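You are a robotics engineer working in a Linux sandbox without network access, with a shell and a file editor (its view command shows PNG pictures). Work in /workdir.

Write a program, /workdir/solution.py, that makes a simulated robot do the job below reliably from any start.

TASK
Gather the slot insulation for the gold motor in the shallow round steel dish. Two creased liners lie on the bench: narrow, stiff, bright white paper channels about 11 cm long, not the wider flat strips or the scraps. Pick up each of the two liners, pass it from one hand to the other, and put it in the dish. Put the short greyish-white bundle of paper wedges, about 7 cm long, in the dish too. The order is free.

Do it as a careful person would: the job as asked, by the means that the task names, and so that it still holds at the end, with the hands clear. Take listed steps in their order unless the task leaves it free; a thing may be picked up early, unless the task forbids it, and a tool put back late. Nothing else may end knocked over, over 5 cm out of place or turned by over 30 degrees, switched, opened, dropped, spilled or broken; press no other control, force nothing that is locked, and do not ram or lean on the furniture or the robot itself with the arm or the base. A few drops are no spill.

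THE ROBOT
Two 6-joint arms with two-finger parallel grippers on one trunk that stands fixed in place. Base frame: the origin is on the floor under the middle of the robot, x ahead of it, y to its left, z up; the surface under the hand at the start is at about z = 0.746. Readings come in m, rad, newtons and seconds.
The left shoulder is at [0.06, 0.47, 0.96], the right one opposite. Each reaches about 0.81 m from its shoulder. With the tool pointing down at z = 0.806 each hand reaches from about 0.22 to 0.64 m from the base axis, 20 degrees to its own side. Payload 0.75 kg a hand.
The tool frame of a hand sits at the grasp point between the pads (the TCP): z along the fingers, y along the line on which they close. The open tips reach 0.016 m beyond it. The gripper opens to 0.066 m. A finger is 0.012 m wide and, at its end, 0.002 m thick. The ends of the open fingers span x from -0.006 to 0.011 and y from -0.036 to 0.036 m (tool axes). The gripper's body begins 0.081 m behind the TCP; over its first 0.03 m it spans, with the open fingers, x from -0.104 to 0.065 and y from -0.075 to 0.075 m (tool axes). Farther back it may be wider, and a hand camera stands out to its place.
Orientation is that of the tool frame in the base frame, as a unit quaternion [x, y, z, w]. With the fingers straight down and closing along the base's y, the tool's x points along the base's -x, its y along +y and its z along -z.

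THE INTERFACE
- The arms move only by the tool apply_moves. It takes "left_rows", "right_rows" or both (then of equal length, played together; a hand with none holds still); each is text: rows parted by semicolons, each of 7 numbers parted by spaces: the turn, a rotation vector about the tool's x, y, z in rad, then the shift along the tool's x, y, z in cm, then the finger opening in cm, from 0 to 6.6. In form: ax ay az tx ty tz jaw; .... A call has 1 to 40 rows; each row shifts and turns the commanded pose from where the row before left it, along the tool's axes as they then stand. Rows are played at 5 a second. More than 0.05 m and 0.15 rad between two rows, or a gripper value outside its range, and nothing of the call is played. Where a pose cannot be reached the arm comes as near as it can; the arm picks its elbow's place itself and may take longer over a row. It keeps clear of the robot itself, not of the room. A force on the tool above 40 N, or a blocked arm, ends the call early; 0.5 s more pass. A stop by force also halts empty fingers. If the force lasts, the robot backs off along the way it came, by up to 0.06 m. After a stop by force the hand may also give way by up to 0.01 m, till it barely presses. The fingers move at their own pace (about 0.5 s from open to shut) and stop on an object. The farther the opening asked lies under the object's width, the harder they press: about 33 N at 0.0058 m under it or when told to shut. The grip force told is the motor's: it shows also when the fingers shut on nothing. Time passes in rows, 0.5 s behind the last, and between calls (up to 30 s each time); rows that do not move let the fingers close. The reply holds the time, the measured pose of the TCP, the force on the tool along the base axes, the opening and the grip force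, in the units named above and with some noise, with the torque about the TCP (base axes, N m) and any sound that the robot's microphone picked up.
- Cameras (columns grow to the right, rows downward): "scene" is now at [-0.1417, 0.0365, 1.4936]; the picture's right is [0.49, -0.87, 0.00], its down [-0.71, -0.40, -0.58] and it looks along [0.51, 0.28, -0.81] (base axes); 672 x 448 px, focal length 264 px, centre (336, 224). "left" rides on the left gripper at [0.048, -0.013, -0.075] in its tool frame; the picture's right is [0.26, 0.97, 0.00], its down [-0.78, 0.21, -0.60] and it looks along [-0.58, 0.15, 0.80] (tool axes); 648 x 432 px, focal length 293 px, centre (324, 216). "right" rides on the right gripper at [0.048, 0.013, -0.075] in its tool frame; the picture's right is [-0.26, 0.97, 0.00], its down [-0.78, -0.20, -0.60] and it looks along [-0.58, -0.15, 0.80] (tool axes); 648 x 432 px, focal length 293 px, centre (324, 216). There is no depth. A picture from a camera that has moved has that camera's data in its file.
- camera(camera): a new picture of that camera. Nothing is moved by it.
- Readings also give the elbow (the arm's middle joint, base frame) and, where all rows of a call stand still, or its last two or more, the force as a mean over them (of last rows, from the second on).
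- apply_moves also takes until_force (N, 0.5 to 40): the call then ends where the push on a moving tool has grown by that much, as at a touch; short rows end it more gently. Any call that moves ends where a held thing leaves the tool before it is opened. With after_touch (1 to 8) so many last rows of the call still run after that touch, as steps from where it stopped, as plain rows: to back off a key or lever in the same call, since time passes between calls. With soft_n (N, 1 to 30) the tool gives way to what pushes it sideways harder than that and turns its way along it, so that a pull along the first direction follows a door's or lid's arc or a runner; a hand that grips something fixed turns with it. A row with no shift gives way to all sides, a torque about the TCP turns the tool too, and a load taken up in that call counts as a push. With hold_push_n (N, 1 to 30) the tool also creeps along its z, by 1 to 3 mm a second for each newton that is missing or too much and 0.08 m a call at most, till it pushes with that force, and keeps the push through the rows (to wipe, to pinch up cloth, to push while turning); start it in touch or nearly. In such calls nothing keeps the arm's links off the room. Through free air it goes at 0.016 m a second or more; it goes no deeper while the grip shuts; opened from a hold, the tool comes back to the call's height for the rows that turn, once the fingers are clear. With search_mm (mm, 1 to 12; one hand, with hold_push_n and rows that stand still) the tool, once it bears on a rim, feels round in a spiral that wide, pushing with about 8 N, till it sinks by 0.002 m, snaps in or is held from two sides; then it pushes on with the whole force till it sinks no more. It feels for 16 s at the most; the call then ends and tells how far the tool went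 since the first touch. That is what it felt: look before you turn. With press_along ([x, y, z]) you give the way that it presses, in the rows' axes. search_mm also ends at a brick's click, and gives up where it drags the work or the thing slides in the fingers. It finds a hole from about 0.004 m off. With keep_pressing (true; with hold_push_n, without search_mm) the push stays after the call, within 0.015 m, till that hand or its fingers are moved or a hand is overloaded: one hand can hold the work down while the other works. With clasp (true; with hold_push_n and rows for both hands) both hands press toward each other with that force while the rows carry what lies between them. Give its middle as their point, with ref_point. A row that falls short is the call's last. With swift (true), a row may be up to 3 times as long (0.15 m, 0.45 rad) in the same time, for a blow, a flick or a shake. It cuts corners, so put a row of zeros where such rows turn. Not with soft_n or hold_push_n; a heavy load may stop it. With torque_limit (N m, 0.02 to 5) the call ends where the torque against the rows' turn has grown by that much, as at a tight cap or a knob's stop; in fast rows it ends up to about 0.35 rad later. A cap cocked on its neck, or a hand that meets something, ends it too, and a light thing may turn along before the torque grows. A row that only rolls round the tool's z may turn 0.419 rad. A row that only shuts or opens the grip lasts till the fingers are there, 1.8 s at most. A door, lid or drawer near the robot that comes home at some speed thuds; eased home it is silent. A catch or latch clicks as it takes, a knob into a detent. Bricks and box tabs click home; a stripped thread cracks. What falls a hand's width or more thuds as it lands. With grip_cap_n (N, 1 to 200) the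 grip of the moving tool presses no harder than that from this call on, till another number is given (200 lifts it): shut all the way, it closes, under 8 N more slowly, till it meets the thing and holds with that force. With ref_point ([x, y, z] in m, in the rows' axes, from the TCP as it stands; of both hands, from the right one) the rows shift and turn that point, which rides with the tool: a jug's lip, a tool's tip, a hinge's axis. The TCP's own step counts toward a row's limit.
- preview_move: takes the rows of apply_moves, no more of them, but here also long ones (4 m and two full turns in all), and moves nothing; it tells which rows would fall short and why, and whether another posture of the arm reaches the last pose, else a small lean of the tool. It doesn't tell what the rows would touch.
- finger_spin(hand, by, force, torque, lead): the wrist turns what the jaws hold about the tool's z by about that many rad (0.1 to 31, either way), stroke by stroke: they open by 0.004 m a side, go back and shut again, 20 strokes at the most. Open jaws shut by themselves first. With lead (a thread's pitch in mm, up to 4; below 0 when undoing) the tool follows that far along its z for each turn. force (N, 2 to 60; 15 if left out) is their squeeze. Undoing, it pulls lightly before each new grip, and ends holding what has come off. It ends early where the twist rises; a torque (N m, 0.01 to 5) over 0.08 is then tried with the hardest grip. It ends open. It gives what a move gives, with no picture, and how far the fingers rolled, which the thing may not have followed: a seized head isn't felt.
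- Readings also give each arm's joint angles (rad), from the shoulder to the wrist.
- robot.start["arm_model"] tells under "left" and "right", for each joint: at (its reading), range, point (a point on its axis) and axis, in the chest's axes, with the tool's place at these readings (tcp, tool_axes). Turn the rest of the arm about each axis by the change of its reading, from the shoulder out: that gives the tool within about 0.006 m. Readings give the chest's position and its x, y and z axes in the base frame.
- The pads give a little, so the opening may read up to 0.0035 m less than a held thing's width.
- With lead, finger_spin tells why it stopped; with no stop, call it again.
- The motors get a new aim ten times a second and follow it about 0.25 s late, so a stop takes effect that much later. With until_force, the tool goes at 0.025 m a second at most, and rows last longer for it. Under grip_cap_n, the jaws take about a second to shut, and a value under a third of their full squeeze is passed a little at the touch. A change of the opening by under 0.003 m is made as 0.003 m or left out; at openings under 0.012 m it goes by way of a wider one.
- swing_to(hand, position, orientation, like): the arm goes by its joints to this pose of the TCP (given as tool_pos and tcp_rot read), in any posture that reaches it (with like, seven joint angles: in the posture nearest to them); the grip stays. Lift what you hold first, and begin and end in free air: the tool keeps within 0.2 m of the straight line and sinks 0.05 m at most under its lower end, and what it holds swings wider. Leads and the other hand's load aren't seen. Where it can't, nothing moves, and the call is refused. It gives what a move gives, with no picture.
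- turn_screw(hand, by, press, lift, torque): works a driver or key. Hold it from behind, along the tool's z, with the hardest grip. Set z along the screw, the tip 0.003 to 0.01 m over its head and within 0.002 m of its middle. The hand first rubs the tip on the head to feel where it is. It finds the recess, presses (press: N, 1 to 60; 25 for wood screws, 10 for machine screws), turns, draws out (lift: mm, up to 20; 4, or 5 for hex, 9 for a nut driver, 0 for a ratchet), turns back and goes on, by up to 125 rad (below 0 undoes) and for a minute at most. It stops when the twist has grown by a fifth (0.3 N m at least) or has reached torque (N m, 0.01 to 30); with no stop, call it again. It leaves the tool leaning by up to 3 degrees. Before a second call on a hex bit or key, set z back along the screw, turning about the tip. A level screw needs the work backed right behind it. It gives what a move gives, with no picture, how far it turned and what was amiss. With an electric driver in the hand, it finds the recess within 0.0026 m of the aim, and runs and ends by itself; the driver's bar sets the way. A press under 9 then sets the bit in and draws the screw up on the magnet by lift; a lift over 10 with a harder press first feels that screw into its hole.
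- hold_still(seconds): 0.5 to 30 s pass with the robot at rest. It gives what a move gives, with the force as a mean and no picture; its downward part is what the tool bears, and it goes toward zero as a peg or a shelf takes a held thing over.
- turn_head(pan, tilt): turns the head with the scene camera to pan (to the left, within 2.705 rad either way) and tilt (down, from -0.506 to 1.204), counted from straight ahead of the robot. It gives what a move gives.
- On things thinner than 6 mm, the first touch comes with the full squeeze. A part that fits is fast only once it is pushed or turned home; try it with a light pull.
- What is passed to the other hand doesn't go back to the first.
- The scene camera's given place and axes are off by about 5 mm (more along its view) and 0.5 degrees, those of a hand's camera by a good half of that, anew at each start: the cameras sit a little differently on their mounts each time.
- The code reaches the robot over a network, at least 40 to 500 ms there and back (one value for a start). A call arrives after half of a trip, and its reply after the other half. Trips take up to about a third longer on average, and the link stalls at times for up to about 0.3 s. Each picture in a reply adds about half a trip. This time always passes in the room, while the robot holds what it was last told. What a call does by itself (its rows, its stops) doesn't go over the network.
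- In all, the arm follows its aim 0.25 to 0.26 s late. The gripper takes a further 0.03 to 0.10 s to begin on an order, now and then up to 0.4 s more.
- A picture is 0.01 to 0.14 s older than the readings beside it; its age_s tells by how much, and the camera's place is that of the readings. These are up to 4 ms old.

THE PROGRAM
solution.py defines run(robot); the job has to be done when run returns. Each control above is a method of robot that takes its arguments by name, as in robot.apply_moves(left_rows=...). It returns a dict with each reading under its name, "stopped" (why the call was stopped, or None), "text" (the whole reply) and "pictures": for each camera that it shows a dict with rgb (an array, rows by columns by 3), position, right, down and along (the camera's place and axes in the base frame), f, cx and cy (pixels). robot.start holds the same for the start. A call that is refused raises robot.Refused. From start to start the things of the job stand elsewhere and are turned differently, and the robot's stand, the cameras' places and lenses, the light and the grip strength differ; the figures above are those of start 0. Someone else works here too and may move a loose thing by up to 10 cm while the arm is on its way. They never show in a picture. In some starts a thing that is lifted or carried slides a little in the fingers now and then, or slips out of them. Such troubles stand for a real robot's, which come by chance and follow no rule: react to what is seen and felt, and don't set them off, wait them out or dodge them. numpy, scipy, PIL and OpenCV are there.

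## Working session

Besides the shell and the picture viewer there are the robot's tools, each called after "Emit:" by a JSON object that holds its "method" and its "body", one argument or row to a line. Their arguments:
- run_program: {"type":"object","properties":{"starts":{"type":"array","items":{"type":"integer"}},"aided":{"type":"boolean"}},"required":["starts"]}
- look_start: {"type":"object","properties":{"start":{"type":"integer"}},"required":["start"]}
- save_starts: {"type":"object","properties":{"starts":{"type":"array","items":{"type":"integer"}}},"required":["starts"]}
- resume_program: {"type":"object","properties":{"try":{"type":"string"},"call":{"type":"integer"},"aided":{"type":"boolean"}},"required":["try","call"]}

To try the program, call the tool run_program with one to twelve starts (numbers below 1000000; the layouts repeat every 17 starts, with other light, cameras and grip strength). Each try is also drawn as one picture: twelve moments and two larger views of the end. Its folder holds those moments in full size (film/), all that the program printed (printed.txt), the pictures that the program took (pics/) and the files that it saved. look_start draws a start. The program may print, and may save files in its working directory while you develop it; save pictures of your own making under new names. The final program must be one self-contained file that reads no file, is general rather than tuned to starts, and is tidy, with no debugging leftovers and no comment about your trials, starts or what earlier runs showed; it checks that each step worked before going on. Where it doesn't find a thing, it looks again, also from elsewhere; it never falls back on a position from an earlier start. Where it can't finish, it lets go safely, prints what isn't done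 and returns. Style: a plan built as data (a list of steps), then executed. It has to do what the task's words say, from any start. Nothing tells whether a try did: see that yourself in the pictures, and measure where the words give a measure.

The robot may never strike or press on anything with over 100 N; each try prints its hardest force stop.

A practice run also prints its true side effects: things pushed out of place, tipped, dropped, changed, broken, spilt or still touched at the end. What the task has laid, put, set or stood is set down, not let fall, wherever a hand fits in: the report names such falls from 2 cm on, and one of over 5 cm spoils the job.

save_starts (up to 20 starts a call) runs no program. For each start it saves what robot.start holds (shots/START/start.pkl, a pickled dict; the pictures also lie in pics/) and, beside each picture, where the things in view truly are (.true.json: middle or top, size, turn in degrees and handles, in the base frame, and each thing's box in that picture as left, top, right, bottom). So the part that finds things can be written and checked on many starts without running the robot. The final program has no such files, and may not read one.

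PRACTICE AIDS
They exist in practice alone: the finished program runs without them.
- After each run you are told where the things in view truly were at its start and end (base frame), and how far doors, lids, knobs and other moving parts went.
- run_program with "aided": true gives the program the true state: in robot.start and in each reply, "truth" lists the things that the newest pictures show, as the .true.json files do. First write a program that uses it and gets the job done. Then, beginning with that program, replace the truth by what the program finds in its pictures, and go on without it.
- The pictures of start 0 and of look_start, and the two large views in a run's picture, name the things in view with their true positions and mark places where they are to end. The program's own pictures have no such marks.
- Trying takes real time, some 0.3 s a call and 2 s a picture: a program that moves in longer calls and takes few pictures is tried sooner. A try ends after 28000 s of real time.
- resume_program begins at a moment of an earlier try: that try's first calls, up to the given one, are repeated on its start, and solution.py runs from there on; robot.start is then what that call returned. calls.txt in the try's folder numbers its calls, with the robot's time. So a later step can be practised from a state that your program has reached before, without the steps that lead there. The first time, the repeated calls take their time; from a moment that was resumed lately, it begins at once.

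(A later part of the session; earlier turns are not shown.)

```bash
cd /workdir; cat src/50_scene.py src/60_choices.py
```

```text
# ---------------------------------------------------------------- the scene

@dataclass(eq=False)
class Thing:
    """One of the things to gather. `grip` is the true tool's pose in its frame while it is held."""
    shape: Bar
    pose: np.ndarray = None
    found: bool = False
    grip: np.ndarray = None
    passed_to: Arm = None
    in_dish: bool = False


GRIPPER_BODY = np.array([*product((-0.028, 0.028), np.linspace(-0.075, 0.075, 5), (-0.115, -0.081)),
                         *product((-0.104, -0.07), (-0.025, 0.025), (-0.14, -0.085)),
                         *product([0.065], (-0.03, 0.03), (-0.1, -0.072))])
LINK_RADIUS = 0.04


def arm_points(arm, posture, opening):
    """Points on the gripper and in the forearm, and how far the arm extends around each."""
    tool, elbow, wrist = arm.chain.place(posture)
    hand = carry(tool, np.vstack([*finger_points(opening), GRIPPER_BODY]))
    links = np.vstack([np.linspace(carry(tool, (0, 0, -0.13)), wrist, 3), np.linspace(wrist, elbow, 8)[1:]])
    return np.vstack([hand, links]), np.r_[np.zeros(len(hand)), np.full(len(links), LINK_RADIUS)]


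class Scene:
    """What is known of the bench, the things on it and the two arms."""

    def __init__(self, robot):
        self.link = Link(robot)
        self.arms = [Arm(self.link, "left"), Arm(self.link, "right")]
        self.things = [Thing(LINER), Thing(LINER), Thing(BUNDLE)]
        self.bench, self.bench_points = ROUGH_BENCH, []
        self.dish, self.can = None, None
        self.mistaken, self.failures = [], Counter()

    def other(self, arm):
        return self.arms[arm is self.arms[0]]

    def holder(self, thing):
        return next((arm for arm in self.arms if arm.load is thing), None)

    def loose(self):
        return [thing for thing in self.things if not thing.in_dish and not self.holder(thing)]

    def over_bench(self, point):
        """How far a point lies within the part of the bench on which things have been seen."""
        hull = cv2.convexHull(np.vstack(self.bench_points)[:, :2].astype(np.float32))
        return cv2.pointPolygonTest(hull, (float(point[0]), float(point[1])), True)

    def room(self, points, radii=0.0, but=None):
        """The least distance from these points to the robot's plate and to what stands on the bench."""
        x, _, z = points.T
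        distances = [solid_distance(x - PLATE_FRONT, z - PLATE_TOP) - PLATE_GUARD]
        if self.can is not None:
            beside = norm(points[:, :2] - self.can[:2], axis=1) - CAN_RADIUS
            distances.append(solid_distance(beside, z - self.bench - CAN_HEIGHT) - CAN_DOUBT)
        if self.dish is not None:
            distances.append(DISH.wall_distance(carry(inv(self.dish), points)) + LIGHT_ALLOWANCE)
        for thing in self.loose():
            if thing.found and thing is not but:
                distances.append(box_distance(carry(inv(thing.pose), points), thing.shape.half) + LIGHT_ALLOWANCE)
        return (np.min(distances, axis=0) - radii).min()

    def risk(self, arm, tool, opening, but=None):
        """How awkward a pose is: near the joints' ends or near obstacles. Endless if it can't be had."""
        posture = arm.chain.solve(tool, spare=0.05)
        if posture is None:
            return np.inf
        points, radii = arm_points(arm, posture, opening)
        room = min(self.room(points, radii, but), carry(tool, GRIPPER_BODY)[:, 2].min() - self.bench)
        return dread(arm.chain.spare(posture), 0.16) + dread(room, 0.008)

    def path(self, arm, target):
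        """Postures from here to a pose, joint by joint, arched as little as keeps the way clear."""
        begin, end = arm.posture, arm.chain.solve(target)
        if end is None:
            raise Setback(f"the {arm.side} hand does not reach that far")
        other = self.other(arm)
        others, other_radii = arm_points(other, other.posture, other.width)

        def room(posture):
            points, radii = arm_points(arm, posture, max(arm.opening, arm.width))
            if arm.load:
                load = carry(arm.chain.place(posture)[0] @ inv(arm.load.grip), arm.load.shape.points)
                points, radii = np.vstack([points, load]), np.r_[radii, np.zeros(len(load))]
            apart = (cdist(points, others) - radii[:, None] - other_radii).min()
            return min(self.room(points, radii), apart, (points[:, 2] - radii).min() - self.bench - CLUTTER_HEIGHT)

        needed = min(TRAVEL_ROOM, room(begin) - 0.005, room(end) - 0.005)
        for arch in np.arange(0, 0.9, 0.08):
            rows = int((np.abs(end - begin) / JOINT_PACE).max() + 2 * arch / JOINT_PACE[1]) + 3
            postures = [begin + share * (end - begin) - (0, 2 * arch * np.sqrt(share * (1 - share)), 0, 0, 0, 0)
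                        for share in eased(rows)]
            if all(arm.chain.spare(posture) > -0.1 and room(posture) >= needed for posture in postures):
                self.arch = arch  #DEV
                return postures
        raise Setback(f"there is no clear way for the {arm.side} hand")


def solid_distance(beside, above):
    """The distance to an upright solid from points that lie so far beside and above it."""
    return np.hypot(beside.clip(0), above.clip(0)) + np.maximum(beside, above).clip(None, 0)


def dread(margin, scale):
    """A cost that grows steeply as a margin is used up."""
    return 6 * np.exp(-margin / scale) if margin > 0 else np.inf


# ---------------------------------------------------------------- choosing poses

SAME_WAY, HALF_TURN, OVERTURN = np.eye(4), pose(turn=(0, 0, np.pi)), pose(turn=(0, np.pi, 0))
FAR_LOOK, NEAR_LOOK = pose((0.02, 0, -0.1)), pose((0.004, 0, -0.045))
TAKER_LOOK, DISH_LOOK = pose((0.032, 0, -0.07), (0, 0.26, 0)), pose((0.025, 0, -0.17))
BACK_OFF = pose((0, 0, -0.075))
PICK_LEANS = np.radians((0, 8, -8, 16, -16, 23, -23, 30, -30, -36))
PICK_CANTS = np.radians((0, 6, -6, 12, -12))
TAKE_LEANS = np.radians((-15, -20, -24, -28, -32))
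USUAL_LEAN = np.radians(-20)
GIVE_AT, TAKE_AT, TAKE_DEPTH = 0.039, 0.002, 0.009
PICK_ROOM, TAKE_ROOM, RELEASE_ROOM = 0.014, 0.022, 0.008
LINER_SPACING = 0.024


class Choice(NamedTuple):
    cost: float = np.inf
    pose: np.ndarray = None


def cheapest(options, further_cost):
    """The best of some pairs of cost and pose, working out further costs only where they may matter."""
    best = Choice()
    for cost, option in sorted(options, key=lambda entry: entry[0]):
        if cost >= best.cost:
            break
        cost += further_cost(option)
        if cost < best.cost:
            best = Choice(cost, option)
    return best


def required(choice, what):
    if choice.pose is None:
        raise Setback(f"there is no safe pose to {what}")
    return choice.pose


def pinch(along, depth, lean):
    """The tool in a bar's frame, leant along it, with the tips `depth` past a point on its axis."""
    return pose((along, 0, 0), (0, lean, 0)) @ pose((0, 0, depth)) @ pose(-FINGER_TIP)


def pinch_on_bench(shape, lean, for_dish):
    """The pinch whose tips touch the bench: in the middle, or near one end of a liner yet to be passed."""
    along = GIVE_AT if shape is LINER and not for_dish else 0.0
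    return pinch(along, shape.half[2] / np.cos(lean) - 0.005 * abs(np.tan(lean)), lean)


def lean_cost(lean):
    return (lean / 0.55) ** 2


def overhang(shape, grip, opening):
    """How far the lowest corner of the fingers lies under a thing's underside."""
    return carry(grip, finger_points(opening))[..., 2].max() - shape.half[2]


def grip_on_bench(scene, arm, thing, for_dish, like=None, skew=SAME_WAY):
    """The best grip in which a hand can pick a thing up; with `like`, the best of those close to that one."""
    width, options = 2 * thing.shape.half[1], []
    for lean in PICK_LEANS:
        square = pinch_on_bench(thing.shape, lean, for_dish)
        cost = lean_cost(lean) + (place_in_dish(scene, arm, thing, square).cost if for_dish else 0.0)
        options += [(cost + 10 * abs(cant), end @ pose(turn=(cant, 0, 0)) @ square)
                    for end in (SAME_WAY, HALF_TURN) for cant in PICK_CANTS]

    def risk(grip):
        tool = thing.pose @ grip @ inv(skew)
        stages = [(tool, width + PICK_ROOM), (raised(tool, LIFT), width)]
        stages += [(tool @ FAR_LOOK, FULL_OPENING)] * (like is None)
        return 0.1 * gap(arm.home, tool)[1] + max(scene.risk(arm, *stage, but=thing) for stage in stages)

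    return cheapest([(cost, grip) for cost, grip in options if like is None or gap(like, grip)[1] < 0.3], risk)


def set_down_risk(scene, arm, thing, tool):
    opening = 2 * thing.shape.half[1] + RELEASE_ROOM
    return max(scene.risk(arm, raised(tool, height), opening, but=thing) for height in (0, LIFT))


def place_in_dish(scene, arm, thing, grip):
    """The best place for a thing held so, in the dish's frame: the liners side by side, else on top."""
    inside = [other for other in scene.things if other.in_dish]
    top = min((other.pose[2, 3] - other.shape.half[2] for other in inside), default=0.0)
    turns = [pose((0, 0, top - thing.shape.half[2]), (0, 0, yaw)) for yaw in np.radians(range(0, 360, 10))]
    if thing.shape is LINER and not inside:
        options = [(0.0, turn @ pose((0, side * LINER_SPACING / 2, 0))) for turn in turns for side in (-1, 1)]
    elif thing.shape is LINER and [other.shape for other in inside] == [LINER]:
        options = [(1.5, turn) for turn in turns] + [(0.0, HALF_TURN @ inside[0].pose @ end) for end in (SAME_WAY, HALF_TURN)]
    else:
        options = [(0.0, turn) for turn in turns]
    options += [(cost + 1.5, place @ pose(turn=(0, -0.1, 0))) for cost, place in options]
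    clearance = max(overhang(thing.shape, grip, 0), 0)

    def risk(place):
        tool = raised(scene.dish @ place @ grip, clearance)
        return 0.05 * gap(arm.home, tool)[1] + set_down_risk(scene, arm, thing, tool)

    return cheapest(options, risk)


def grip_to_take(scene, arm, thing):
    """The grip in which a hand best takes a liner over, for putting it in the dish afterwards."""
    options = [(lean_cost(lean - USUAL_LEAN), pinch(TAKE_AT, TAKE_DEPTH, lean)) for lean in TAKE_LEANS]
    return cheapest(options, lambda grip: place_in_dish(scene, arm, thing, grip).cost)


def wrist_cost(arm, tool):
    """Small corrections need large turns of a wrist that is nearly straight."""
    posture = arm.chain.solve(tool)
    return np.inf if posture is None else dread(abs(posture[4]), 0.2) + 0.2 * posture[3] ** 2


def place_to_meet(scene, giver, thing, taking):
    """Where a liner is best handed over: level, over the bench, with the hands facing each other."""
    hands = [(giver, thing.grip, BACK_OFF), (scene.other(giver), OVERTURN @ taking, TAKER_LOOK)]
    across, options = pose(turn=(np.copysign(np.pi / 2, giver.chain.shoulder[1]), 0, 0)), []
    for x, y, height in product(np.arange(0.26, 0.45, 0.04), np.arange(-0.2, 0.21, 0.05), (0.14, 0.18, 0.22, 0.26)):
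        cost = 3 * height + 15 * max(0.03 - scene.over_bench((x, y)), 0) + 10 * max(PLATE_FRONT + 0.14 - x, 0)
        cost += 10 * max(0.18 - norm(scene.dish[:2, 3] - (x, y)), 0)
        for yaw in np.radians(range(-45, 46, 15)):
            place = pose((x, y, scene.bench + height), (0, 0, yaw)) @ across
            options.append((cost + sum(wrist_cost(arm, place @ grip) for arm, grip, _ in hands), place))

    def risk(place):
        return sum(max(scene.risk(arm, raised(place @ grip @ stage, -0.015), FULL_OPENING)
                       for stage in (SAME_WAY, apart)) for arm, grip, apart in hands)

    return cheapest(options, risk)


def place_on_bench(scene, arm, thing):
    """Where to lay a held thing so that the other hand can pick it up."""
    usual, options = pinch_on_bench(thing.shape, USUAL_LEAN, False), []
    for x, y in product(np.arange(0.24, 0.6, 0.025), np.arange(-0.4, 0.4, 0.025)):
        within = scene.over_bench((x, y))
        for yaw in np.radians(range(0, 360, 15)) if within > -0.005 else ():
            place = lying((x, y, scene.bench + thing.shape.half[2]), yaw)
            options.append((dread(scene.room(carry(place, thing.shape.points)), 0.02) + 10 * max(0.03 - within, 0), place))

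    def risk(place):
        return set_down_risk(scene, arm, thing, place @ thing.grip) + min(
            set_down_risk(scene, scene.other(arm), thing, place @ end @ usual) for end in (SAME_WAY, HALF_TURN))

    return cheapest(options, risk)
```

```bash
cd /workdir; cat src/70_steps.py src/80_plan.py
```

```text
# ---------------------------------------------------------------- finding the things

def head_view(scene, pan, tilt):
    scene.link.call("turn_head", pan=pan, tilt=tilt)
    return View(scene.link.picture("scene"))


def views_of_bench(scene):
    """Views from ever more places: the head's first, then the hands'."""
    yield head_view(scene, 0.0, 0.95)
    for arm in scene.arms:
        if arm.load:
            yield arm.view()
            go_home(scene, arm)
    for pan in (-0.45, 0.45):
        yield head_view(scene, pan, 1.05)
    for arm in scene.arms:
        inward = -np.sign(arm.chain.shoulder[1])
        for ahead, across, yaw in () if arm.load else ((0.25, 0.3, np.pi), (0.28, 0.36, -inward)):
            travel(scene, arm, lying(arm.chain.shoulder + (ahead, inward * across, 0.04), yaw))
            view = arm.view()
            go_home(scene, arm)
            yield view


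def assign(scene, shape, places):
    """Gives the places seen to the things of a shape that are sought, each as near as can be to where it was."""
    taken = scene.mistaken + [thing.pose for thing in scene.loose() if thing.found]
    places = [place for place in places if all(gap(place, other)[0] > 0.03 for other in taken)
              and gap(place, scene.dish)[0] > DISH.rim_radius and gap(place, scene.dish)[0] < WORK_RADIUS]
    sought = [thing for thing in scene.loose() if thing.shape is shape and not thing.found]
    pairs = [(0.02 * rank + (0.0 if thing.pose is None else gap(thing.pose, place)[0]), rank, thing)
             for rank, place in enumerate(places) for thing in sought]
    used = set()
    for cost, rank, thing in sorted(pairs, key=lambda pair: pair[0]):
        if cost < FARTHEST_MOVE and rank not in used and not thing.found:
            thing.pose, thing.found = places[rank], True
            scene.bench_points.append(carry(thing.pose, shape.points))
            used.add(rank)


def survey(scene):
    """Finds the dish, the can and whatever is still to be gathered."""
    for thing in scene.loose():
        thing.found = False
    dish = None
    for index, view in enumerate(views_of_bench(scene)):
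        if index == 0 and not any(arm.load for arm in scene.arms):
            can = find_can(view, scene.bench)
            scene.can = scene.can if can is None else can
        patches = pale_patches(view, scene.bench + 0.006)
        dish = dish_among(patches, view, scene.bench, scene.dish) if dish is None else dish
        if dish is not None:
            scene.dish = lying(dish[:3, 3], 0)
            scene.bench_points.append(dish[:3, 3])
            for shape in LINER, BUNDLE:
                assign(scene, shape, bars_among(patches, shape))
            note("survey", index, "dish", scene.dish[:3, 3] * 1e3, "can", scene.can * 1e3, *[t.pose[:2, 3] * 1e3 if t.found else None for t in scene.loose()])  #DEV
            if all(thing.found for thing in scene.loose()) or any(arm.load for arm in scene.arms):
                return
    if dish is None:
        raise Setback("the dish was not found")


# ---------------------------------------------------------------- the steps

def travel(scene, arm, target):
    arm.follow(scene.path(arm, target))
    note("travel", arm.side, "arch", scene.arch, "off", (arm.tool - target)[:3, 3] * 1e3, np.degrees(arm.posture))  #DEV


def go_home(scene, arm):
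    if not arm.load:
        arm.opening = FULL_OPENING
    if gap(arm.tool, arm.home)[0] > 0.03:
        travel(scene, arm, arm.home)
        arm.swing(arm.home)


def aim(track, relative):
    """The reading at which the true tool stands at `relative` on a tracked thing."""
    return track.pose @ relative @ inv(track.skew)


def look(arm, track):
    """Adds a view to a track, and insists that the thing is where it was."""
    reach, swing = (0.012, 0.04) if track.matches else (0.055, 0.2)
    view = arm.view()
    if arm.load:
        view.hide(carry(inv(arm.load.grip), arm.load.shape.points), 8)
    seen = track.add(view, reach, swing * (track.shape is not DISH))
    if not seen:
        raise Setback(f"the {track.shape.name} is not where the {arm.side} hand looked for it")
    return view


def take_hold(arm, thing, grip):
    """Notes how the shut fingers hold a thing: they have centred it and squared it to themselves."""
    note("closed", arm.side, arm.width * 1e3, arm.link.readings[f"{arm.side}_grip_force"])  #DEV
    if not arm.holds(thing.shape):
        raise Setback(f"the {arm.side} hand missed the {thing.shape.name}")
    across = np.array([0, np.sign(grip[1, 1]), 0])
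    ahead = grip[:3, 2] * (1, 0, 1)
    arm.load, thing.grip = thing, frame(grip[:3, 3] * (1, 0, 1), np.column_stack([np.cross(across, ahead), across, ahead]))
    if across[1] < 0:
        thing.grip = HALF_TURN @ thing.grip


def check_hold(arm):
    """Makes sure that the load is still there, and sees how it lies in the fingers."""
    thing = arm.load
    if not arm.holds(thing.shape):
        raise Setback(f"the {thing.shape.name} has left the {arm.side} hand")
    view = arm.view()
    view.anchor = np.eye(4)
    shape = LINER_BACK if thing.passed_to is arm else thing.shape
    track = Track(shape, inv(thing.grip), (0.008, 0.0003, 0.003), (0.04, 0.08, 0.02), skew_doubt=0.003)
    if track.add(view, 0.012) and track.support > SURE_SUPPORT:
        thing.grip = inv(track.pose)


def pick_up(scene, arm, thing, for_dish):
    """Hovers over a thing, homes in on it by the hand's camera, touches the bench, grips and lifts."""
    shape, what = thing.shape, f"pick up the {thing.shape.name}"
    grip = required(grip_on_bench(scene, arm, thing, for_dish), what)
    travel(scene, arm, thing.pose @ grip @ FAR_LOOK)
    track = Track(shape, thing.pose, (0.02, 0.02, 0.012), (0.03, 0.025, 0.1))
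    look(arm, track)
    arm.opening = 2 * shape.half[1] + PICK_ROOM
    arm.settle(aim(track, grip @ NEAR_LOOK), tolerance=0.006)
    look(arm, track)
    thing.pose = track.pose
    grip = required(grip_on_bench(scene, arm, thing, for_dish, grip, track.skew), what)
    down = pose((0, 0, -overhang(shape, grip, arm.opening))) @ grip
    arm.settle(raised(aim(track, down), 0.03), tolerance=0.006)
    arm.sink(aim(track, down), 2 * shape.half[2] + 0.006)
    look(arm, track)
    arm.lower(aim(track, down))
    look(arm, track)
    note("touch", (inv(track.pose) @ arm.tool @ track.skew - down)[:3, 3] * 1e3, "grip", np.degrees(turn_between(np.eye(4), grip)))  #DEV
    arm.grip(0.0)
    for _ in range(5):
        if arm.width > 2 * shape.half[1] + 0.002:
            arm.play([raised(arm.command, 0.002)] * 4)
    take_hold(arm, thing, inv(track.pose) @ arm.tool @ track.skew)
    arm.line(raised(arm.tool, LIFT), pace=0.015)
    check_hold(arm)


def hand_over(scene, taker, thing):
    """The giver holds a liner out; the taker homes in on its middle and grips; the giver lets go."""
    giver = scene.other(taker)
    grip = required(grip_to_take(scene, taker, thing), "take the liner over")
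    place = required(place_to_meet(scene, giver, thing, grip), "hand the liner over")
    note("meet", place[:3, 3] * 1e3, np.degrees(heading(place)), "lean", np.degrees(np.arcsin(-grip[2, 0])))  #DEV
    travel(scene, giver, place @ thing.grip)
    check_hold(giver)
    offered = giver.tool @ inv(thing.grip) @ OVERTURN
    travel(scene, taker, offered @ grip @ TAKER_LOOK)
    track = Track(LINER_BACK, offered, (0.02,) * 3, (0.07, 0.07, 0.07))
    look(taker, track)
    taker.opening = 2 * LINER.half[1] + TAKE_ROOM
    for stage, tolerance in (NEAR_LOOK, 0.005), (np.eye(4), 0.002):
        taker.settle(aim(track, grip @ stage), tolerance)
        look(taker, track)
    if gap(taker.tool, aim(track, grip))[0] > 0.0015:
        taker.settle(aim(track, grip), tolerance=0.0012)
    note("take", (inv(aim(track, grip)) @ taker.tool)[:3, 3] * 1e3, np.degrees(turn_between(aim(track, grip), taker.tool)))  #DEV
    taker.grip(0.0)
    take_hold(taker, thing, inv(track.pose) @ taker.tool @ track.skew)
    giver.load, thing.passed_to = None, taker
    giver.grip(2 * LINER.half[1] + TAKE_ROOM)
    giver.line(giver.tool @ BACK_OFF)
    go_home(scene, giver)
    if not taker.holds(LINER):
        raise Setback("the liner was lost in the hand-over")


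def release(arm):
    """Opens just enough to let the load go, and lifts the hand clear."""
    arm.load = None
    arm.grip(arm.width + RELEASE_ROOM)
    arm.line(raised(arm.tool, LIFT), pace=0.012)


def put_in_dish(scene, arm, thing):
    """Homes in on the dish by the hand's camera, lowers the thing till the hand touches, and lets go."""
    what = f"put the {thing.shape.name} in the dish"
    place = required(place_in_dish(scene, arm, thing, thing.grip), what)
    travel(scene, arm, scene.dish @ place @ thing.grip @ DISH_LOOK)
    track = Track(DISH, scene.dish, (0.02, 0.02, 0.012), (0.02, 0.02, 0.001))
    look(arm, track)
    check_hold(arm)
    arm.settle(raised(aim(track, place @ thing.grip), 0.07), tolerance=0.005)
    for height in 0.035, 0.018:
        look(arm, track)
        arm.sink(aim(track, place @ thing.grip), height)
    arm.lower(raised(aim(track, place @ thing.grip), -0.01))
    reached = inv(track.pose) @ arm.tool @ track.skew @ inv(thing.grip)
    note("placed", reached[:3, 3] * 1e3, "wanted", place[:3, 3] * 1e3, np.degrees(arm.posture))  #DEV
    if not arm.holds(thing.shape) or place[2, 3] - reached[2, 3] > 0.016:
        raise Setback(f"the {thing.shape.name} did not get down into the dish")
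    thing.pose, thing.in_dish = place, True
    release(arm)
    arm.view()  #DEV


def lay_nearer(scene, arm, thing):
    """Lays a held thing back on the bench, within the other hand's reach."""
    place = required(place_on_bench(scene, arm, thing), f"lay the {thing.shape.name} down")
    note("lay", place[:3, 3] * 1e3, np.degrees(heading(place)))  #DEV
    travel(scene, arm, raised(place @ thing.grip, LIFT))
    arm.sink(place @ thing.grip, 0.03)
    arm.lower(raised(place @ thing.grip, -0.03))
    thing.pose = place
    release(arm)


def withdraw(scene):
    """After a setback: notes what has been dropped, frees empty hands and takes them out of the way."""
    for arm in scene.arms:
        if arm.load and not arm.holds(arm.load.shape):
            arm.load.pose, arm.load = lying((*arm.tool[:2, 3], scene.bench), 0), None
    for arm in sorted(scene.arms, key=lambda arm: bool(arm.load)):
        if not arm.load:
            arm.grip(max(arm.opening, arm.width + RELEASE_ROOM))
        if arm.tool[2, 2] < -0.5:
            arm.play([raised(arm.command, height) for height in np.arange(0, scene.bench + LIFT - arm.tool[2, 3], 0.015)])
        elif not arm.load:
            arm.line(arm.tool @ BACK_OFF)
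        arm.swing(arm.command)
        if not arm.load:
            go_home(scene, arm)


# ---------------------------------------------------------------- the plan

class Step(NamedTuple):
    action: Callable
    arguments: tuple = ()


def ways_to_gather(scene, thing):
    """Each way to get a thing into the dish from where it is now, as its cost and its steps."""
    holder = scene.holder(thing)

    def fetch(arm, for_dish):
        if holder:
            fit = place_in_dish(scene, arm, thing, thing.grip).cost if for_dish else 0.0
            return fit if arm is holder else np.inf, []
        cost = grip_on_bench(scene, arm, thing, for_dish).cost
        return cost, [Step(pick_up, (arm, thing, for_dish))]

    def fetches(arm, for_dish):
        yield fetch(arm, for_dish)
        helper = scene.other(arm)
        cost, steps = fetch(helper, False)
        if for_dish:
            cost += place_in_dish(scene, arm, thing, pinch(0, thing.shape.half[2], TAKE_LEANS[-1])).cost
        yield cost + DETOUR_COST, steps + [Step(lay_nearer, (helper, thing)), Step(go_home, (helper,)),
                                           Step(pick_up, (arm, thing, for_dish))]

    for arm in scene.arms:
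        finish = [Step(put_in_dish, (arm, thing)), Step(go_home, (arm,))]
        if thing.shape is BUNDLE or thing.passed_to is arm:
            for cost, steps in fetches(arm, True):
                yield cost, steps + finish
        if thing.shape is LINER:
            extra = grip_to_take(scene, arm, thing).cost + (4 * DETOUR_COST if thing.passed_to else 0.0)
            for cost, steps in fetches(scene.other(arm), False):
                yield cost + extra, steps + [Step(hand_over, (arm, thing))] + finish


def make_plan(scene):
    """The steps for all that can be done now: what is in a hand first, the bundle last."""
    def cost(way):
        return way[0] + RETRY_COST * sum(scene.failures[step] for step in way[1])

    chosen = []
    for thing in scene.things:
        if not thing.in_dish and thing.found:
            best = min(ways_to_gather(scene, thing), key=cost)
            if cost(best) < np.inf:
                chosen.append(((not scene.holder(thing), thing.shape is BUNDLE, cost(best)), best[1]))
    return [step for _, steps in sorted(chosen, key=lambda entry: entry[0]) for step in steps]


def execute(scene, plan):
    """Carries out a plan up to its first setback; tells whether it got through."""
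    for step in plan:
        note(f"{scene.link.readings['time_s']:.0f}s", step.action.__name__, *[getattr(a, "side", None) or scene.things.index(a) for a in step.arguments[:2]])  #DEV
        try:
            step.action(scene, *step.arguments)
        except Setback as setback:
            print(f"Setback in {step.action.__name__}: {setback}")
            note("SETBACK", setback)  #DEV
            scene.failures[step] += 1
            return False
    return True


def get_ready(scene):
    for arm in scene.arms:
        arm.view(scene.link.robot.start["pictures"][arm.side])
        arm.swing(arm.home)
        arm.view()


def run(robot):
    scene = Scene(robot)
    smooth = execute(scene, [Step(get_ready)])
    for _ in range(MOST_PLANS):
        if all(thing.in_dish for thing in scene.things):
            break
        smooth = execute(scene, [Step(withdraw)] * (not smooth) + [Step(survey)]) and execute(scene, make_plan(scene))
    if not smooth:
        execute(scene, [Step(withdraw)])
    left = [thing.shape.name for thing in scene.things if not thing.in_dish]
    print(f"Not in the dish: {', '.join(left)}." if left else "Both liners and the wedge bundle are in the dish.")
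```

```bash
cd /workdir; cat src/30_shapes.py src/40_vision.py
```

```text
# ---------------------------------------------------------------- shapes

class Bar:
    """A pale prism, with its length along x and its middle as origin."""

    def __init__(self, name, size, bevel, roughness, whiteness):
        self.name, self.half, self.roughness, self.whiteness = name, np.array(size) / 2, roughness, whiteness
        _, y, z = self.half
        quarter = np.array([(y, z - bevel[1]), (y - bevel[0], z)])
        self.section = np.vstack([quarter, quarter[::-1] * (-1, 1), -quarter, quarter[::-1] * (1, -1)])
        self.points = np.array(list(product(np.linspace(-1, 1, 9), (-1, 0, 1), (-1, 1)))) * self.half

    def outline(self, eye):
        """Points and tangents on the edges that show from `eye`, and the part that each belongs to."""
        edges = np.roll(self.section, -1, axis=0) - self.section
        facing = ((eye[1:] - self.section) * edges[:, ::-1] * (1, -1)).sum(axis=1) > 0
        first = np.argmax(facing & ~np.roll(facing, 1))
        ring = self.section[(first + np.arange(9)) % 8]
        front, back = ring[:facing.sum() + 1], ring[facing.sum():]
        end = self.half[0] if eye[0] > 0 else -self.half[0]
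        along = np.linspace(-0.9, 0.9, 16) * end
        parts = [(np.c_[along, np.tile(limb, (16, 1))], np.tile((1.0, 0, 0), (16, 1))) for limb in front[[0, -1]]]
        for x, chain in [(-end, front), (end, front)] + [(end, back)] * int(abs(eye[0]) > self.half[0]):
            run = np.r_[0, np.cumsum(norm(np.diff(chain, axis=0), axis=1))]
            at = np.linspace(0.25, 0.75, 6) * run[-1]
            points = np.c_[np.full(6, x), np.interp(at, run, chain[:, 0]), np.interp(at, run, chain[:, 1])]
            parts.append((points, np.tile(points[-1] - points[0], (6, 1))))
        points, tangents = map(np.vstack, zip(*parts))
        return points, tangents, np.minimum(np.arange(len(points)) // 16, 2)


class Face:
    """The flat back of a liner that lies overturned. Its flaring walls may be lighter or darker than it."""

    roughness = 1.0

    def __init__(self, bar, width):
        self.name, self.half = bar.name, np.array([bar.half[0], width / 2, bar.half[2]])

    def outline(self, eye):
        """Points and tangents on the two creases and the two ends, and the part that each belongs to."""
        sides = [(x, y, -1) for y in (-1, 1) for x in np.linspace(-0.9, 0.9, 16)]
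        ends = [(x, y, -1) for x in (-1, 1) for y in np.linspace(-0.6, 0.6, 8)]
        return (sides + ends) * self.half, np.repeat(np.eye(3)[:2], (32, 16), axis=0), np.arange(48) // 16


class Dish:
    """The dish, with the middle of its floor as origin and z down."""

    name, roughness = "dish", 1.5
    floor_radius, rim_radius, depth, floor_height = 0.0615, 0.0745, 0.029, 0.013

    def outline(self, eye):
        """Points and tangents on the rim and on what shows of the floor's edge, and the part that each belongs to."""
        angles = np.linspace(0, 2 * np.pi, 80, endpoint=False)
        ring = np.c_[np.cos(angles), np.sin(angles), np.zeros(80)]
        floor = ring[::2] * self.floor_radius
        at_rim = floor + (eye - floor) * self.depth / max(-eye[2], self.depth)
        points = np.vstack([ring * self.rim_radius - (0, 0, self.depth - 0.001),
                            floor[norm(at_rim[:, :2], axis=1) < self.rim_radius - 0.012]])
        return points, np.cross((0, 0, 1), points), np.minimum(np.arange(len(points)) // 20, 4)

    def wall_distance(self, points):
        height = np.clip(-points[:, 2], 0, self.depth)
        radius = self.floor_radius + (self.rim_radius - 0.002 - self.floor_radius) * np.sqrt(height / self.depth)
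        return np.hypot(norm(points[:, :2], axis=1) - radius, points[:, 2] + height) - 0.001


LINER = Bar("liner", (0.112, 0.015, 0.0074), bevel=(0.002, 0.0012), roughness=1.0, whiteness=0.98)
BUNDLE = Bar("wedge bundle", (0.068, 0.021, 0.014), bevel=(0.002, 0.003), roughness=2.5, whiteness=0.72)
LINER_BACK = Face(LINER, width=0.0117)
DISH = Dish()
CAN_RADIUS, CAN_HEIGHT = 0.079, 0.17


def finger_points(opening):
    """Corners of the two fingers' cross-sections, from the tips up, in the tool frame."""
    return np.array([[FINGER_TIP + (x, side * (opening / 2 + thick), -h) for h in (0, 0.015, 0.03, 0.04, 0.05, 0.065, 0.08)
                      for x in (-0.005 - 0.3 * h, 0.005 + 0.2 * h if h < 0.06 else 0.024)
                      for thick in (min(0.11 * h, 0.006), min(0.0025 + 0.48 * h, 0.026))] for side in (-1, 1)])


def finger_edges(opening):
    """Points and tangents on the edges of the two finger tips as their own camera sees them."""
    points, tangents = [], []
    for side in (-1, 1):
        corners = np.array([(0.0115, 0.0128, -0.006), (0.0071, 0.0033, 0.016), (0.0071, 0.0005, 0.016),
                            (-0.0027, 0.0004, 0.016), (-0.0158, 0.0041, -0.02)])
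        corners[:, 1] = side * (corners[:, 1] + opening / 2)
        for a, b in corners[[(0, 1), (2, 3), (3, 4)]]:
            points.append(a + np.linspace(0.15, 0.85, 10)[:, None] * (b - a))
            tangents.append(np.tile((b - a) * side, (10, 1)))
    return np.vstack(points), np.vstack(tangents)


# ---------------------------------------------------------------- seeing

def sample(image, pixels):
    return map_coordinates(image, [pixels[..., 1], pixels[..., 0]], order=1, mode="nearest")


class View:
    """One picture. Its camera sits at `mount` on `anchor`, which for a hand is the tool as read."""

    def __init__(self, picture, arm=None):
        self.rgb = np.asarray(picture["rgb"], np.float32)
        self.focal = picture["f"]
        self.centre = np.array([picture["cx"], picture["cy"]]) - 0.5
        self.anchor, self.mount = camera_pose(picture), np.eye(4)
        self.grey = cv2.GaussianBlur(self.rgb.mean(axis=2), (0, 0), 0.8 if arm else 0.5)
        self.shown = np.pad(np.ones(np.subtract(self.grey.shape, 6), np.float32), 3)
        if arm:
            self.anchor = self.anchor @ inv(arm.mount)
            self.mount = shifted(arm.mount, arm.mount_error)
            self.grey = cv2.morphologyEx(self.grey, cv2.MORPH_CLOSE, disc(2))
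            for finger in finger_points(arm.width):
                for first in range(0, len(finger) - 4, 4):
                    self.hide(finger[first:first + 8], 2 if arm.mount_support > 0.4 else 10)

    def hide(self, points, margin):
        """Marks what lies behind a convex body that rides on the anchor."""
        hull = cv2.convexHull(self.project(points, self.mount).clip(-9999, 9999).round().astype(np.int32))
        cv2.fillConvexPoly(self.shown, hull, 0)
        cv2.polylines(self.shown, [hull], True, 0, 2 * margin)

    @property
    def camera(self):
        return self.anchor @ self.mount

    def project(self, points, camera):
        seen = carry(inv(camera), points)
        return seen[..., :2] / np.maximum(seen[..., 2:], 1e-3) * self.focal + self.centre

    def edge_lines(self, points, tangents, camera):
        """Where edge points lie in the picture, and the edges' normals there."""
        pixels = self.project(points, camera)
        along = self.project(points + tangents * 1e-4, camera) - pixels
        return pixels, along[:, ::-1] * (-1, 1) / (norm(along, axis=1, keepdims=True) + 1e-12)

    def slopes(self, blur):
        smooth = cv2.GaussianBlur(self.grey, (0, 0), blur)
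        return np.dstack(np.gradient(smooth)[::-1]) * blur * np.sqrt(2 * np.pi)

    def snap(self, pixels, normals, reach, innermost=False):
        """An edge within `reach` of each pixel, and how steep it is.

        It is the one that brightens most along the normal, or the innermost of all marked ones.
        """
        offsets = np.arange(-reach, reach + 0.01, 0.25)
        line = pixels[:, None] + offsets[:, None] * normals[:, None]
        rise = sample(self.grey, line + normals[:, None]) - sample(self.grey, line - normals[:, None])
        merit = rise * (1 - 0.3 * (offsets / max(reach, 6)) ** 2)
        if innermost:
            rise = np.abs(rise)
            marked = rise > np.maximum(EDGE_RISE, 0.25 * rise.max(axis=1, keepdims=True))
            merit = np.where(marked & (rise == maximum_filter1d(rise, 9)) & (offsets < reach - 0.1), offsets, -np.inf)
        best = merit.argmax(axis=1)
        rows = np.arange(len(pixels))
        return line[rows, best], rise[rows, best] * (np.abs(offsets[best]) < reach - 0.1)


def disc(radius):
    return cv2.getStructuringElement(cv2.MORPH_ELLIPSE, (2 * radius + 1,) * 2)


def slide(slopes, pixels, normals, parts, reach):
    """Slides an outline over a picture's slopes. Gives the shifts and how well all parts match at each."""
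    reach = int(reach) // 2 * 2 + 2
    height, width = slopes.shape[:2]
    padded = np.pad(slopes, ((2 * reach + 1,) * 2, (2 * reach + 1,) * 2, (0, 0)))
    corners = np.clip(pixels, -reach - 1, (width + reach, height + reach)).round().astype(int) + reach + 1
    scores = np.zeros((parts.max() + 1, reach + 1, reach + 1), np.float32)
    for (u, v), normal, part in zip(corners, normals.astype(np.float32), parts):
        rise = padded[v:v + 2 * reach + 1:2, u:u + 2 * reach + 1:2] @ normal
        scores[part] += np.tanh(rise / 50) / np.count_nonzero(parts == part)
    steps = np.arange(-reach, reach + 1, 2)
    return np.dstack(np.meshgrid(steps, steps)).reshape(-1, 2), np.sqrt(scores.clip(0.01)).mean(axis=0).ravel()


def measure_mount(view, arm):
    """How far a hand's camera sits from its given place, by its finger tips, and how much of them showed."""
    points, tangents = finger_edges(arm.width)
    slopes, trials = view.slopes(2.0), []
    for ahead in np.arange(-0.009, 0.0091, 0.003):
        pixels, normals = view.edge_lines(points, tangents, arm.mount @ pose((0, 0, ahead)))
        shifts, scores = slide(slopes, pixels, normals, np.arange(len(points)) // 10, 32)
        trials.append((scores.max(), pixels + shifts[scores.argmax()], normals))
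    _, pixels, normals = max(trials, key=lambda trial: trial[0])
    error = np.zeros(3)
    for reach in (5, 3, 2):
        found, rise = view.snap(pixels, normals, reach)

        def misses(offset):
            off = ((view.project(points, shifted(arm.mount, offset)) - found) * normals).sum(axis=1)
            return np.r_[off[rise > EDGE_RISE], offset / 0.004]

        error = least_squares(misses, error, loss="cauchy", x_scale=0.001).x
        pixels, normals = view.edge_lines(points, tangents, shifted(arm.mount, error))
    fits = (rise > EDGE_RISE) & (np.abs(((pixels - found) * normals).sum(axis=1)) < 1.2)
    return error, fits.reshape(2, -1).mean(axis=1).min()


class Match(NamedTuple):
    """Points of a shape, and the edges in a view that they should lie on."""
    view: View
    points: np.ndarray
    pixels: np.ndarray
    normals: np.ndarray


class Track:
    """A resting thing, followed through the views of one camera.

    The state holds the thing's shift and turn from the guess, the turn of the true tool from the
    read one, the thing's stretch in length and girth, and the play of the tool in each view.
    """

    def __init__(self, shape, guess, shift_doubt, turn_doubt, skew_doubt=0.05):
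        self.shape, self.guess, self.matches = shape, guess, []
        self.doubt = np.r_[shift_doubt, turn_doubt, [skew_doubt] * 3, np.array([0.01, 0.03]) * shape.roughness]
        self.state = np.zeros(len(self.doubt))

    def pose_in(self, state):
        return shifted(self.guess @ pose(turn=state[3:6]), state[:3])

    @property
    def pose(self):
        return self.pose_in(self.state)

    @property
    def skew(self):
        return pose(turn=self.state[6:9])

    def eye(self, state, view, index):
        """The camera of a view in the thing's frame."""
        return inv(self.pose_in(state)) @ view.anchor @ pose(state[11 + 3 * index:][:3], state[6:9]) @ view.mount

    def sized(self, state, points):
        return points * (1 + state[[9, 9, 10] if self.shape is DISH else [9, 10, 10]])

    def expect(self, state, view):
        eye = self.eye(state, view, len(self.matches))
        points, tangents, parts = self.shape.outline(eye[:3, 3])
        pixels, normals = view.edge_lines(self.sized(state, points), tangents, eye)
        normals *= np.sign(((view.project(points.mean(axis=0), eye) - pixels) * normals).sum(axis=1, keepdims=True))
        return Match(view, points, pixels, normals), parts

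    def misses(self, state, match, index):
        pixels = match.view.project(self.sized(state, match.points), self.eye(state, match.view, index))
        return ((pixels - match.pixels) * match.normals).sum(axis=1) / self.shape.roughness

    def agreement(self, state, match, index):
        return 1 / (1 + (self.misses(state, match, index) / 1.5) ** 4)

    def solve(self, state, doubt, matches):
        def terms(trial):
            off = np.concatenate([self.misses(trial, match, index) for index, match in enumerate(matches)])
            return np.r_[0.8 * np.sign(off) * np.sqrt(np.log1p(off * off)), trial / doubt]

        return least_squares(terms, state, x_scale=doubt, max_nfev=15, ftol=1e-3).x

    def candidates(self, state, view, reach, swing):
        """The likeliest places of the outline, within `reach` and `swing` of where it is expected."""
        ray = self.pose[:3, 3] - view.camera[:3, 3]
        pixel_reach = min(reach / norm(ray) * view.focal, 150)
        slopes = view.slopes(2.0) * view.shown[..., None]

        def best_place(ahead, turn):
            trial = state.copy()
            trial[:3] += ray * ahead
            trial[5] += turn
            match, parts = self.expect(trial, view)
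            shifts, scores = slide(slopes, match.pixels, match.normals, parts, pixel_reach)
            scores -= 0.04 * (norm(shifts, axis=1) / pixel_reach) ** 2
            return scores.max(), trial, match._replace(pixels=match.pixels + shifts[scores.argmax()])

        found = [max((best_place(ahead, turn) for turn in spread(swing, 0.045)), key=itemgetter(0))
                 for ahead in spread(reach / norm(ray), 0.035)]
        least = 0.75 * max(score for score, _, _ in found)
        return [(state, self.expect(state, view)[0])] + [(trial, match) for score, trial, match in found if score > least]

    def refine(self, state, doubt, match):
        """Draws an outline onto the picture's edges. Gives the share of it that they bear out."""
        view = match.view
        for reach in (6, 4, 3, 2 + self.shape.roughness / 2):
            found, rise = view.snap(match.pixels, match.normals, reach, innermost=self.shape is LINER_BACK)
            shown = sample(view.shown, match.pixels) > 0.5
            good = shown & (rise > EDGE_RISE)
            if good.sum() < 12:
                return 0.0, state, None
            kept = Match(view, match.points[good], found[good], match.normals[good])
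            state = self.solve(state, doubt, self.matches + [kept])
            match = self.expect(state, view)[0]
        borne = np.tanh(rise[good] / (1.5 * EDGE_RISE)) * self.agreement(state, kept, len(self.matches))
        return borne.sum() / max(shown.sum(), 24), state, kept

    def add(self, view, reach, swing=0.0):
        """Looks for the thing in one more view; tells whether it is there."""
        state, doubt = np.r_[self.state, 0, 0, 0], np.r_[self.doubt, [TOOL_PLAY] * 3]

        def merit(support, trial, _):
            earlier = sum(self.agreement(trial, match, index).mean() for index, match in enumerate(self.matches))
            return support + earlier - 0.003 * norm(trial / doubt) ** 2

        fits = [self.refine(trial, doubt, match) for trial, match in self.candidates(state, view, reach, swing)]
        support, state, match = max(fits, key=lambda fit: merit(*fit))
        self.trace = (view, support, state, doubt, len(self.matches))  #DEV
        self.support = support
        if support < LEAST_SUPPORT or np.abs(state / doubt).max() > 4.5:
            return False
        self.state, self.doubt = state, doubt
        self.matches.append(match)
        return True


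def spread(reach, step):
    """Values from -reach to reach, no more than `step` apart."""
    return np.linspace(-reach, reach, 2 * int(np.ceil(reach / step)) + 1)


class Patch(NamedTuple):
    """A pale patch on the bench, as seen from above."""
    centre: np.ndarray
    yaw: float
    length: float
    width: float
    whiteness: float
    tint: float
    cut_end: int


def pale_patches(view, height):
    """The patches in the plane at `height` that stand out pale from the bench around them."""
    cell = 0.0015
    x, y = np.meshgrid(np.arange(0.12, 0.82, cell), np.arange(-0.7, 0.7, cell))
    plane = np.dstack([x, y, np.full_like(x, height)])
    eye = view.camera[:3, 3]
    pixels = view.project(plane, view.camera).clip(-9999, 9999).astype(np.float32)
    rgb = cv2.GaussianBlur(cv2.remap(view.rgb, pixels, None, cv2.INTER_LINEAR), (0, 0), 0.9)
    shown = cv2.remap(view.shown, pixels, None, cv2.INTER_LINEAR) > 0.5
    shown &= x + (eye[0] - x) * (PLATE_TOP - height) / (eye[2] - height) > PLATE_FRONT + 0.01
    if not shown.any():
        return []
    grey = rgb.mean(axis=2) * shown
    white, patches = np.percentile(view.grey, 99.8), []
    for threshold in white * np.arange(0.3, 0.95, 0.035):
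        _, labels, boxes, _ = cv2.connectedComponentsWithStats((grey > threshold).astype(np.uint8))
        areas = boxes[:, 4] * cell ** 2
        for label in np.flatnonzero((areas > 0.0003) & (areas < 0.022)):
            left, top, wide, tall, _ = boxes[label]
            box = np.s_[max(top - 8, 0):top + tall + 8, max(left - 8, 0):left + wide + 8]
            mask = (labels[box] == label).astype(np.uint8)
            inside, border = mask > 0, cv2.dilate(mask, disc(3)) > 0
            around = (cv2.dilate(mask, disc(7)) > 0) & ~border & shown[box]
            if around.sum() < 20:
                continue
            level, ground = np.percentile(grey[box][inside], 70), np.median(grey[box][around])
            halfway = abs((threshold - ground) / max(level - ground, 1) - 0.5)
            if halfway > 0.25 or level < 1.25 * ground:
                continue
            spots = plane[box][inside]
            centre = spots.mean(axis=0)
            variances, axes = np.linalg.eigh(np.cov(spots[:, :2].T))
            width, length = np.sqrt(12 * variances.clip(1e-9))
            if areas[label] < 0.8 * width * length:
                continue
            colour = rgb[box][inside].mean(axis=0) / (rgb[box][around].mean(axis=0) + 1)
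            cut = plane[box][border & ~shown[box]]
            cut_end = int(np.sign((cut.mean(axis=0) - centre)[:2] @ axes[:, 1])) if len(cut) else 0
            patches.append((halfway, Patch(centre, np.arctan2(axes[1, 1], axes[0, 1]), length, width,
                                           level / white, np.ptp(colour) / colour.mean(), cut_end)))
    distinct = []
    for _, patch in sorted(patches, key=lambda entry: entry[0]):
        if all(norm(patch.centre - other.centre) > 0.012 or patch.width > 2 * other.width for other in distinct):
            distinct.append(patch)
    return distinct


def bars_among(patches, shape):
    """Poses of the patches that look like a shape, the likeliest first."""
    found = []
    length, width = 2 * shape.half[:2]
    for patch in patches:
        missing = max(length - patch.length, 0) if patch.cut_end else 0
        odd = [(patch.length + missing - length - 0.002) / 0.006, (patch.width - width - 0.001) / 0.003,
               patch.tint / 0.07, missing / length / 0.25, (patch.whiteness - shape.whiteness) / 0.08]
        if norm(odd) < 3.8:
            found.append((norm(odd), lying(patch.centre, patch.yaw) @ pose((patch.cut_end * missing / 2, 0, 0))))
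    return [place for _, place in sorted(found, key=lambda entry: entry[0])]


def dish_among(patches, view, bench, known):
    """The pose of the dish: near where it was known to be, else at a round pale patch. None if it doesn't show."""
    if known is None:
        spots = [(patch.centre, 0.04) for patch in patches
                 if 0.07 < patch.length < 0.16 and patch.width > 0.5 * patch.length and patch.tint < 0.25]
    else:
        spots = [(known[:3, 3] + (x, y, 0), 0.05) for x, y in product((0, -0.08, 0.08), repeat=2)]
    best, best_support = None, SURE_SUPPORT
    for spot, reach in spots:
        guess = lying((*spot[:2], bench + DISH.floor_height), 0)
        track = Track(DISH, guess, (0.03, 0.03, 0.004), (0.02, 0.02, 0.001), skew_doubt=0.002)
        if track.add(view, reach) and track.support > best_support:
            best, best_support = track.pose, track.support
    return best


def find_can(view, bench):
    """Where the tall can stands, from its dark mouth over a brown wall; None if it doesn't show."""
    grid = np.array(list(product(np.arange(0.2, 0.9, 0.008), np.arange(-0.75, 0.75, 0.008), [bench])))
    toward = view.camera[:3, 3] - grid
    facing = np.arctan2(toward[:, 1], toward[:, 0])[:, None]

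    def ring(image, radius, height, span):
        angles = facing + np.linspace(-span, span, 16)
        points = grid[:, None] + np.dstack([radius * np.cos(angles), radius * np.sin(angles), height + 0 * angles])
        return sample(image, view.project(points, view.camera))

    logs = np.log(cv2.GaussianBlur(view.rgb, (0, 0), 1.0) + 8)
    light, warmth = logs.mean(axis=2), logs[..., 0] - logs[..., 2]
    warmth = (warmth - np.median(warmth)).clip(-0.1, 0.25)
    dark = (np.median(light) - light).clip(-0.3, 0.7)
    mouth = sum(ring(dark, share * CAN_RADIUS, CAN_HEIGHT, 3).mean(axis=1) for share in (0.4, 0.8)) / 2
    wall = sum(ring(2 * warmth + dark.clip(None, 0.2), CAN_RADIUS, height, 1.2).mean(axis=1)
               for height in (0.02, 0.08, 0.14)) / 3
    behind = ring(dark, -1.2 * CAN_RADIUS, CAN_HEIGHT, 1.6).mean(axis=1)
    score = mouth + wall - 0.5 * behind.clip(0)
    find_can.score = score.max()  #DEV
    return grid[score.argmax()] if score.max() > 0.6 else None
```

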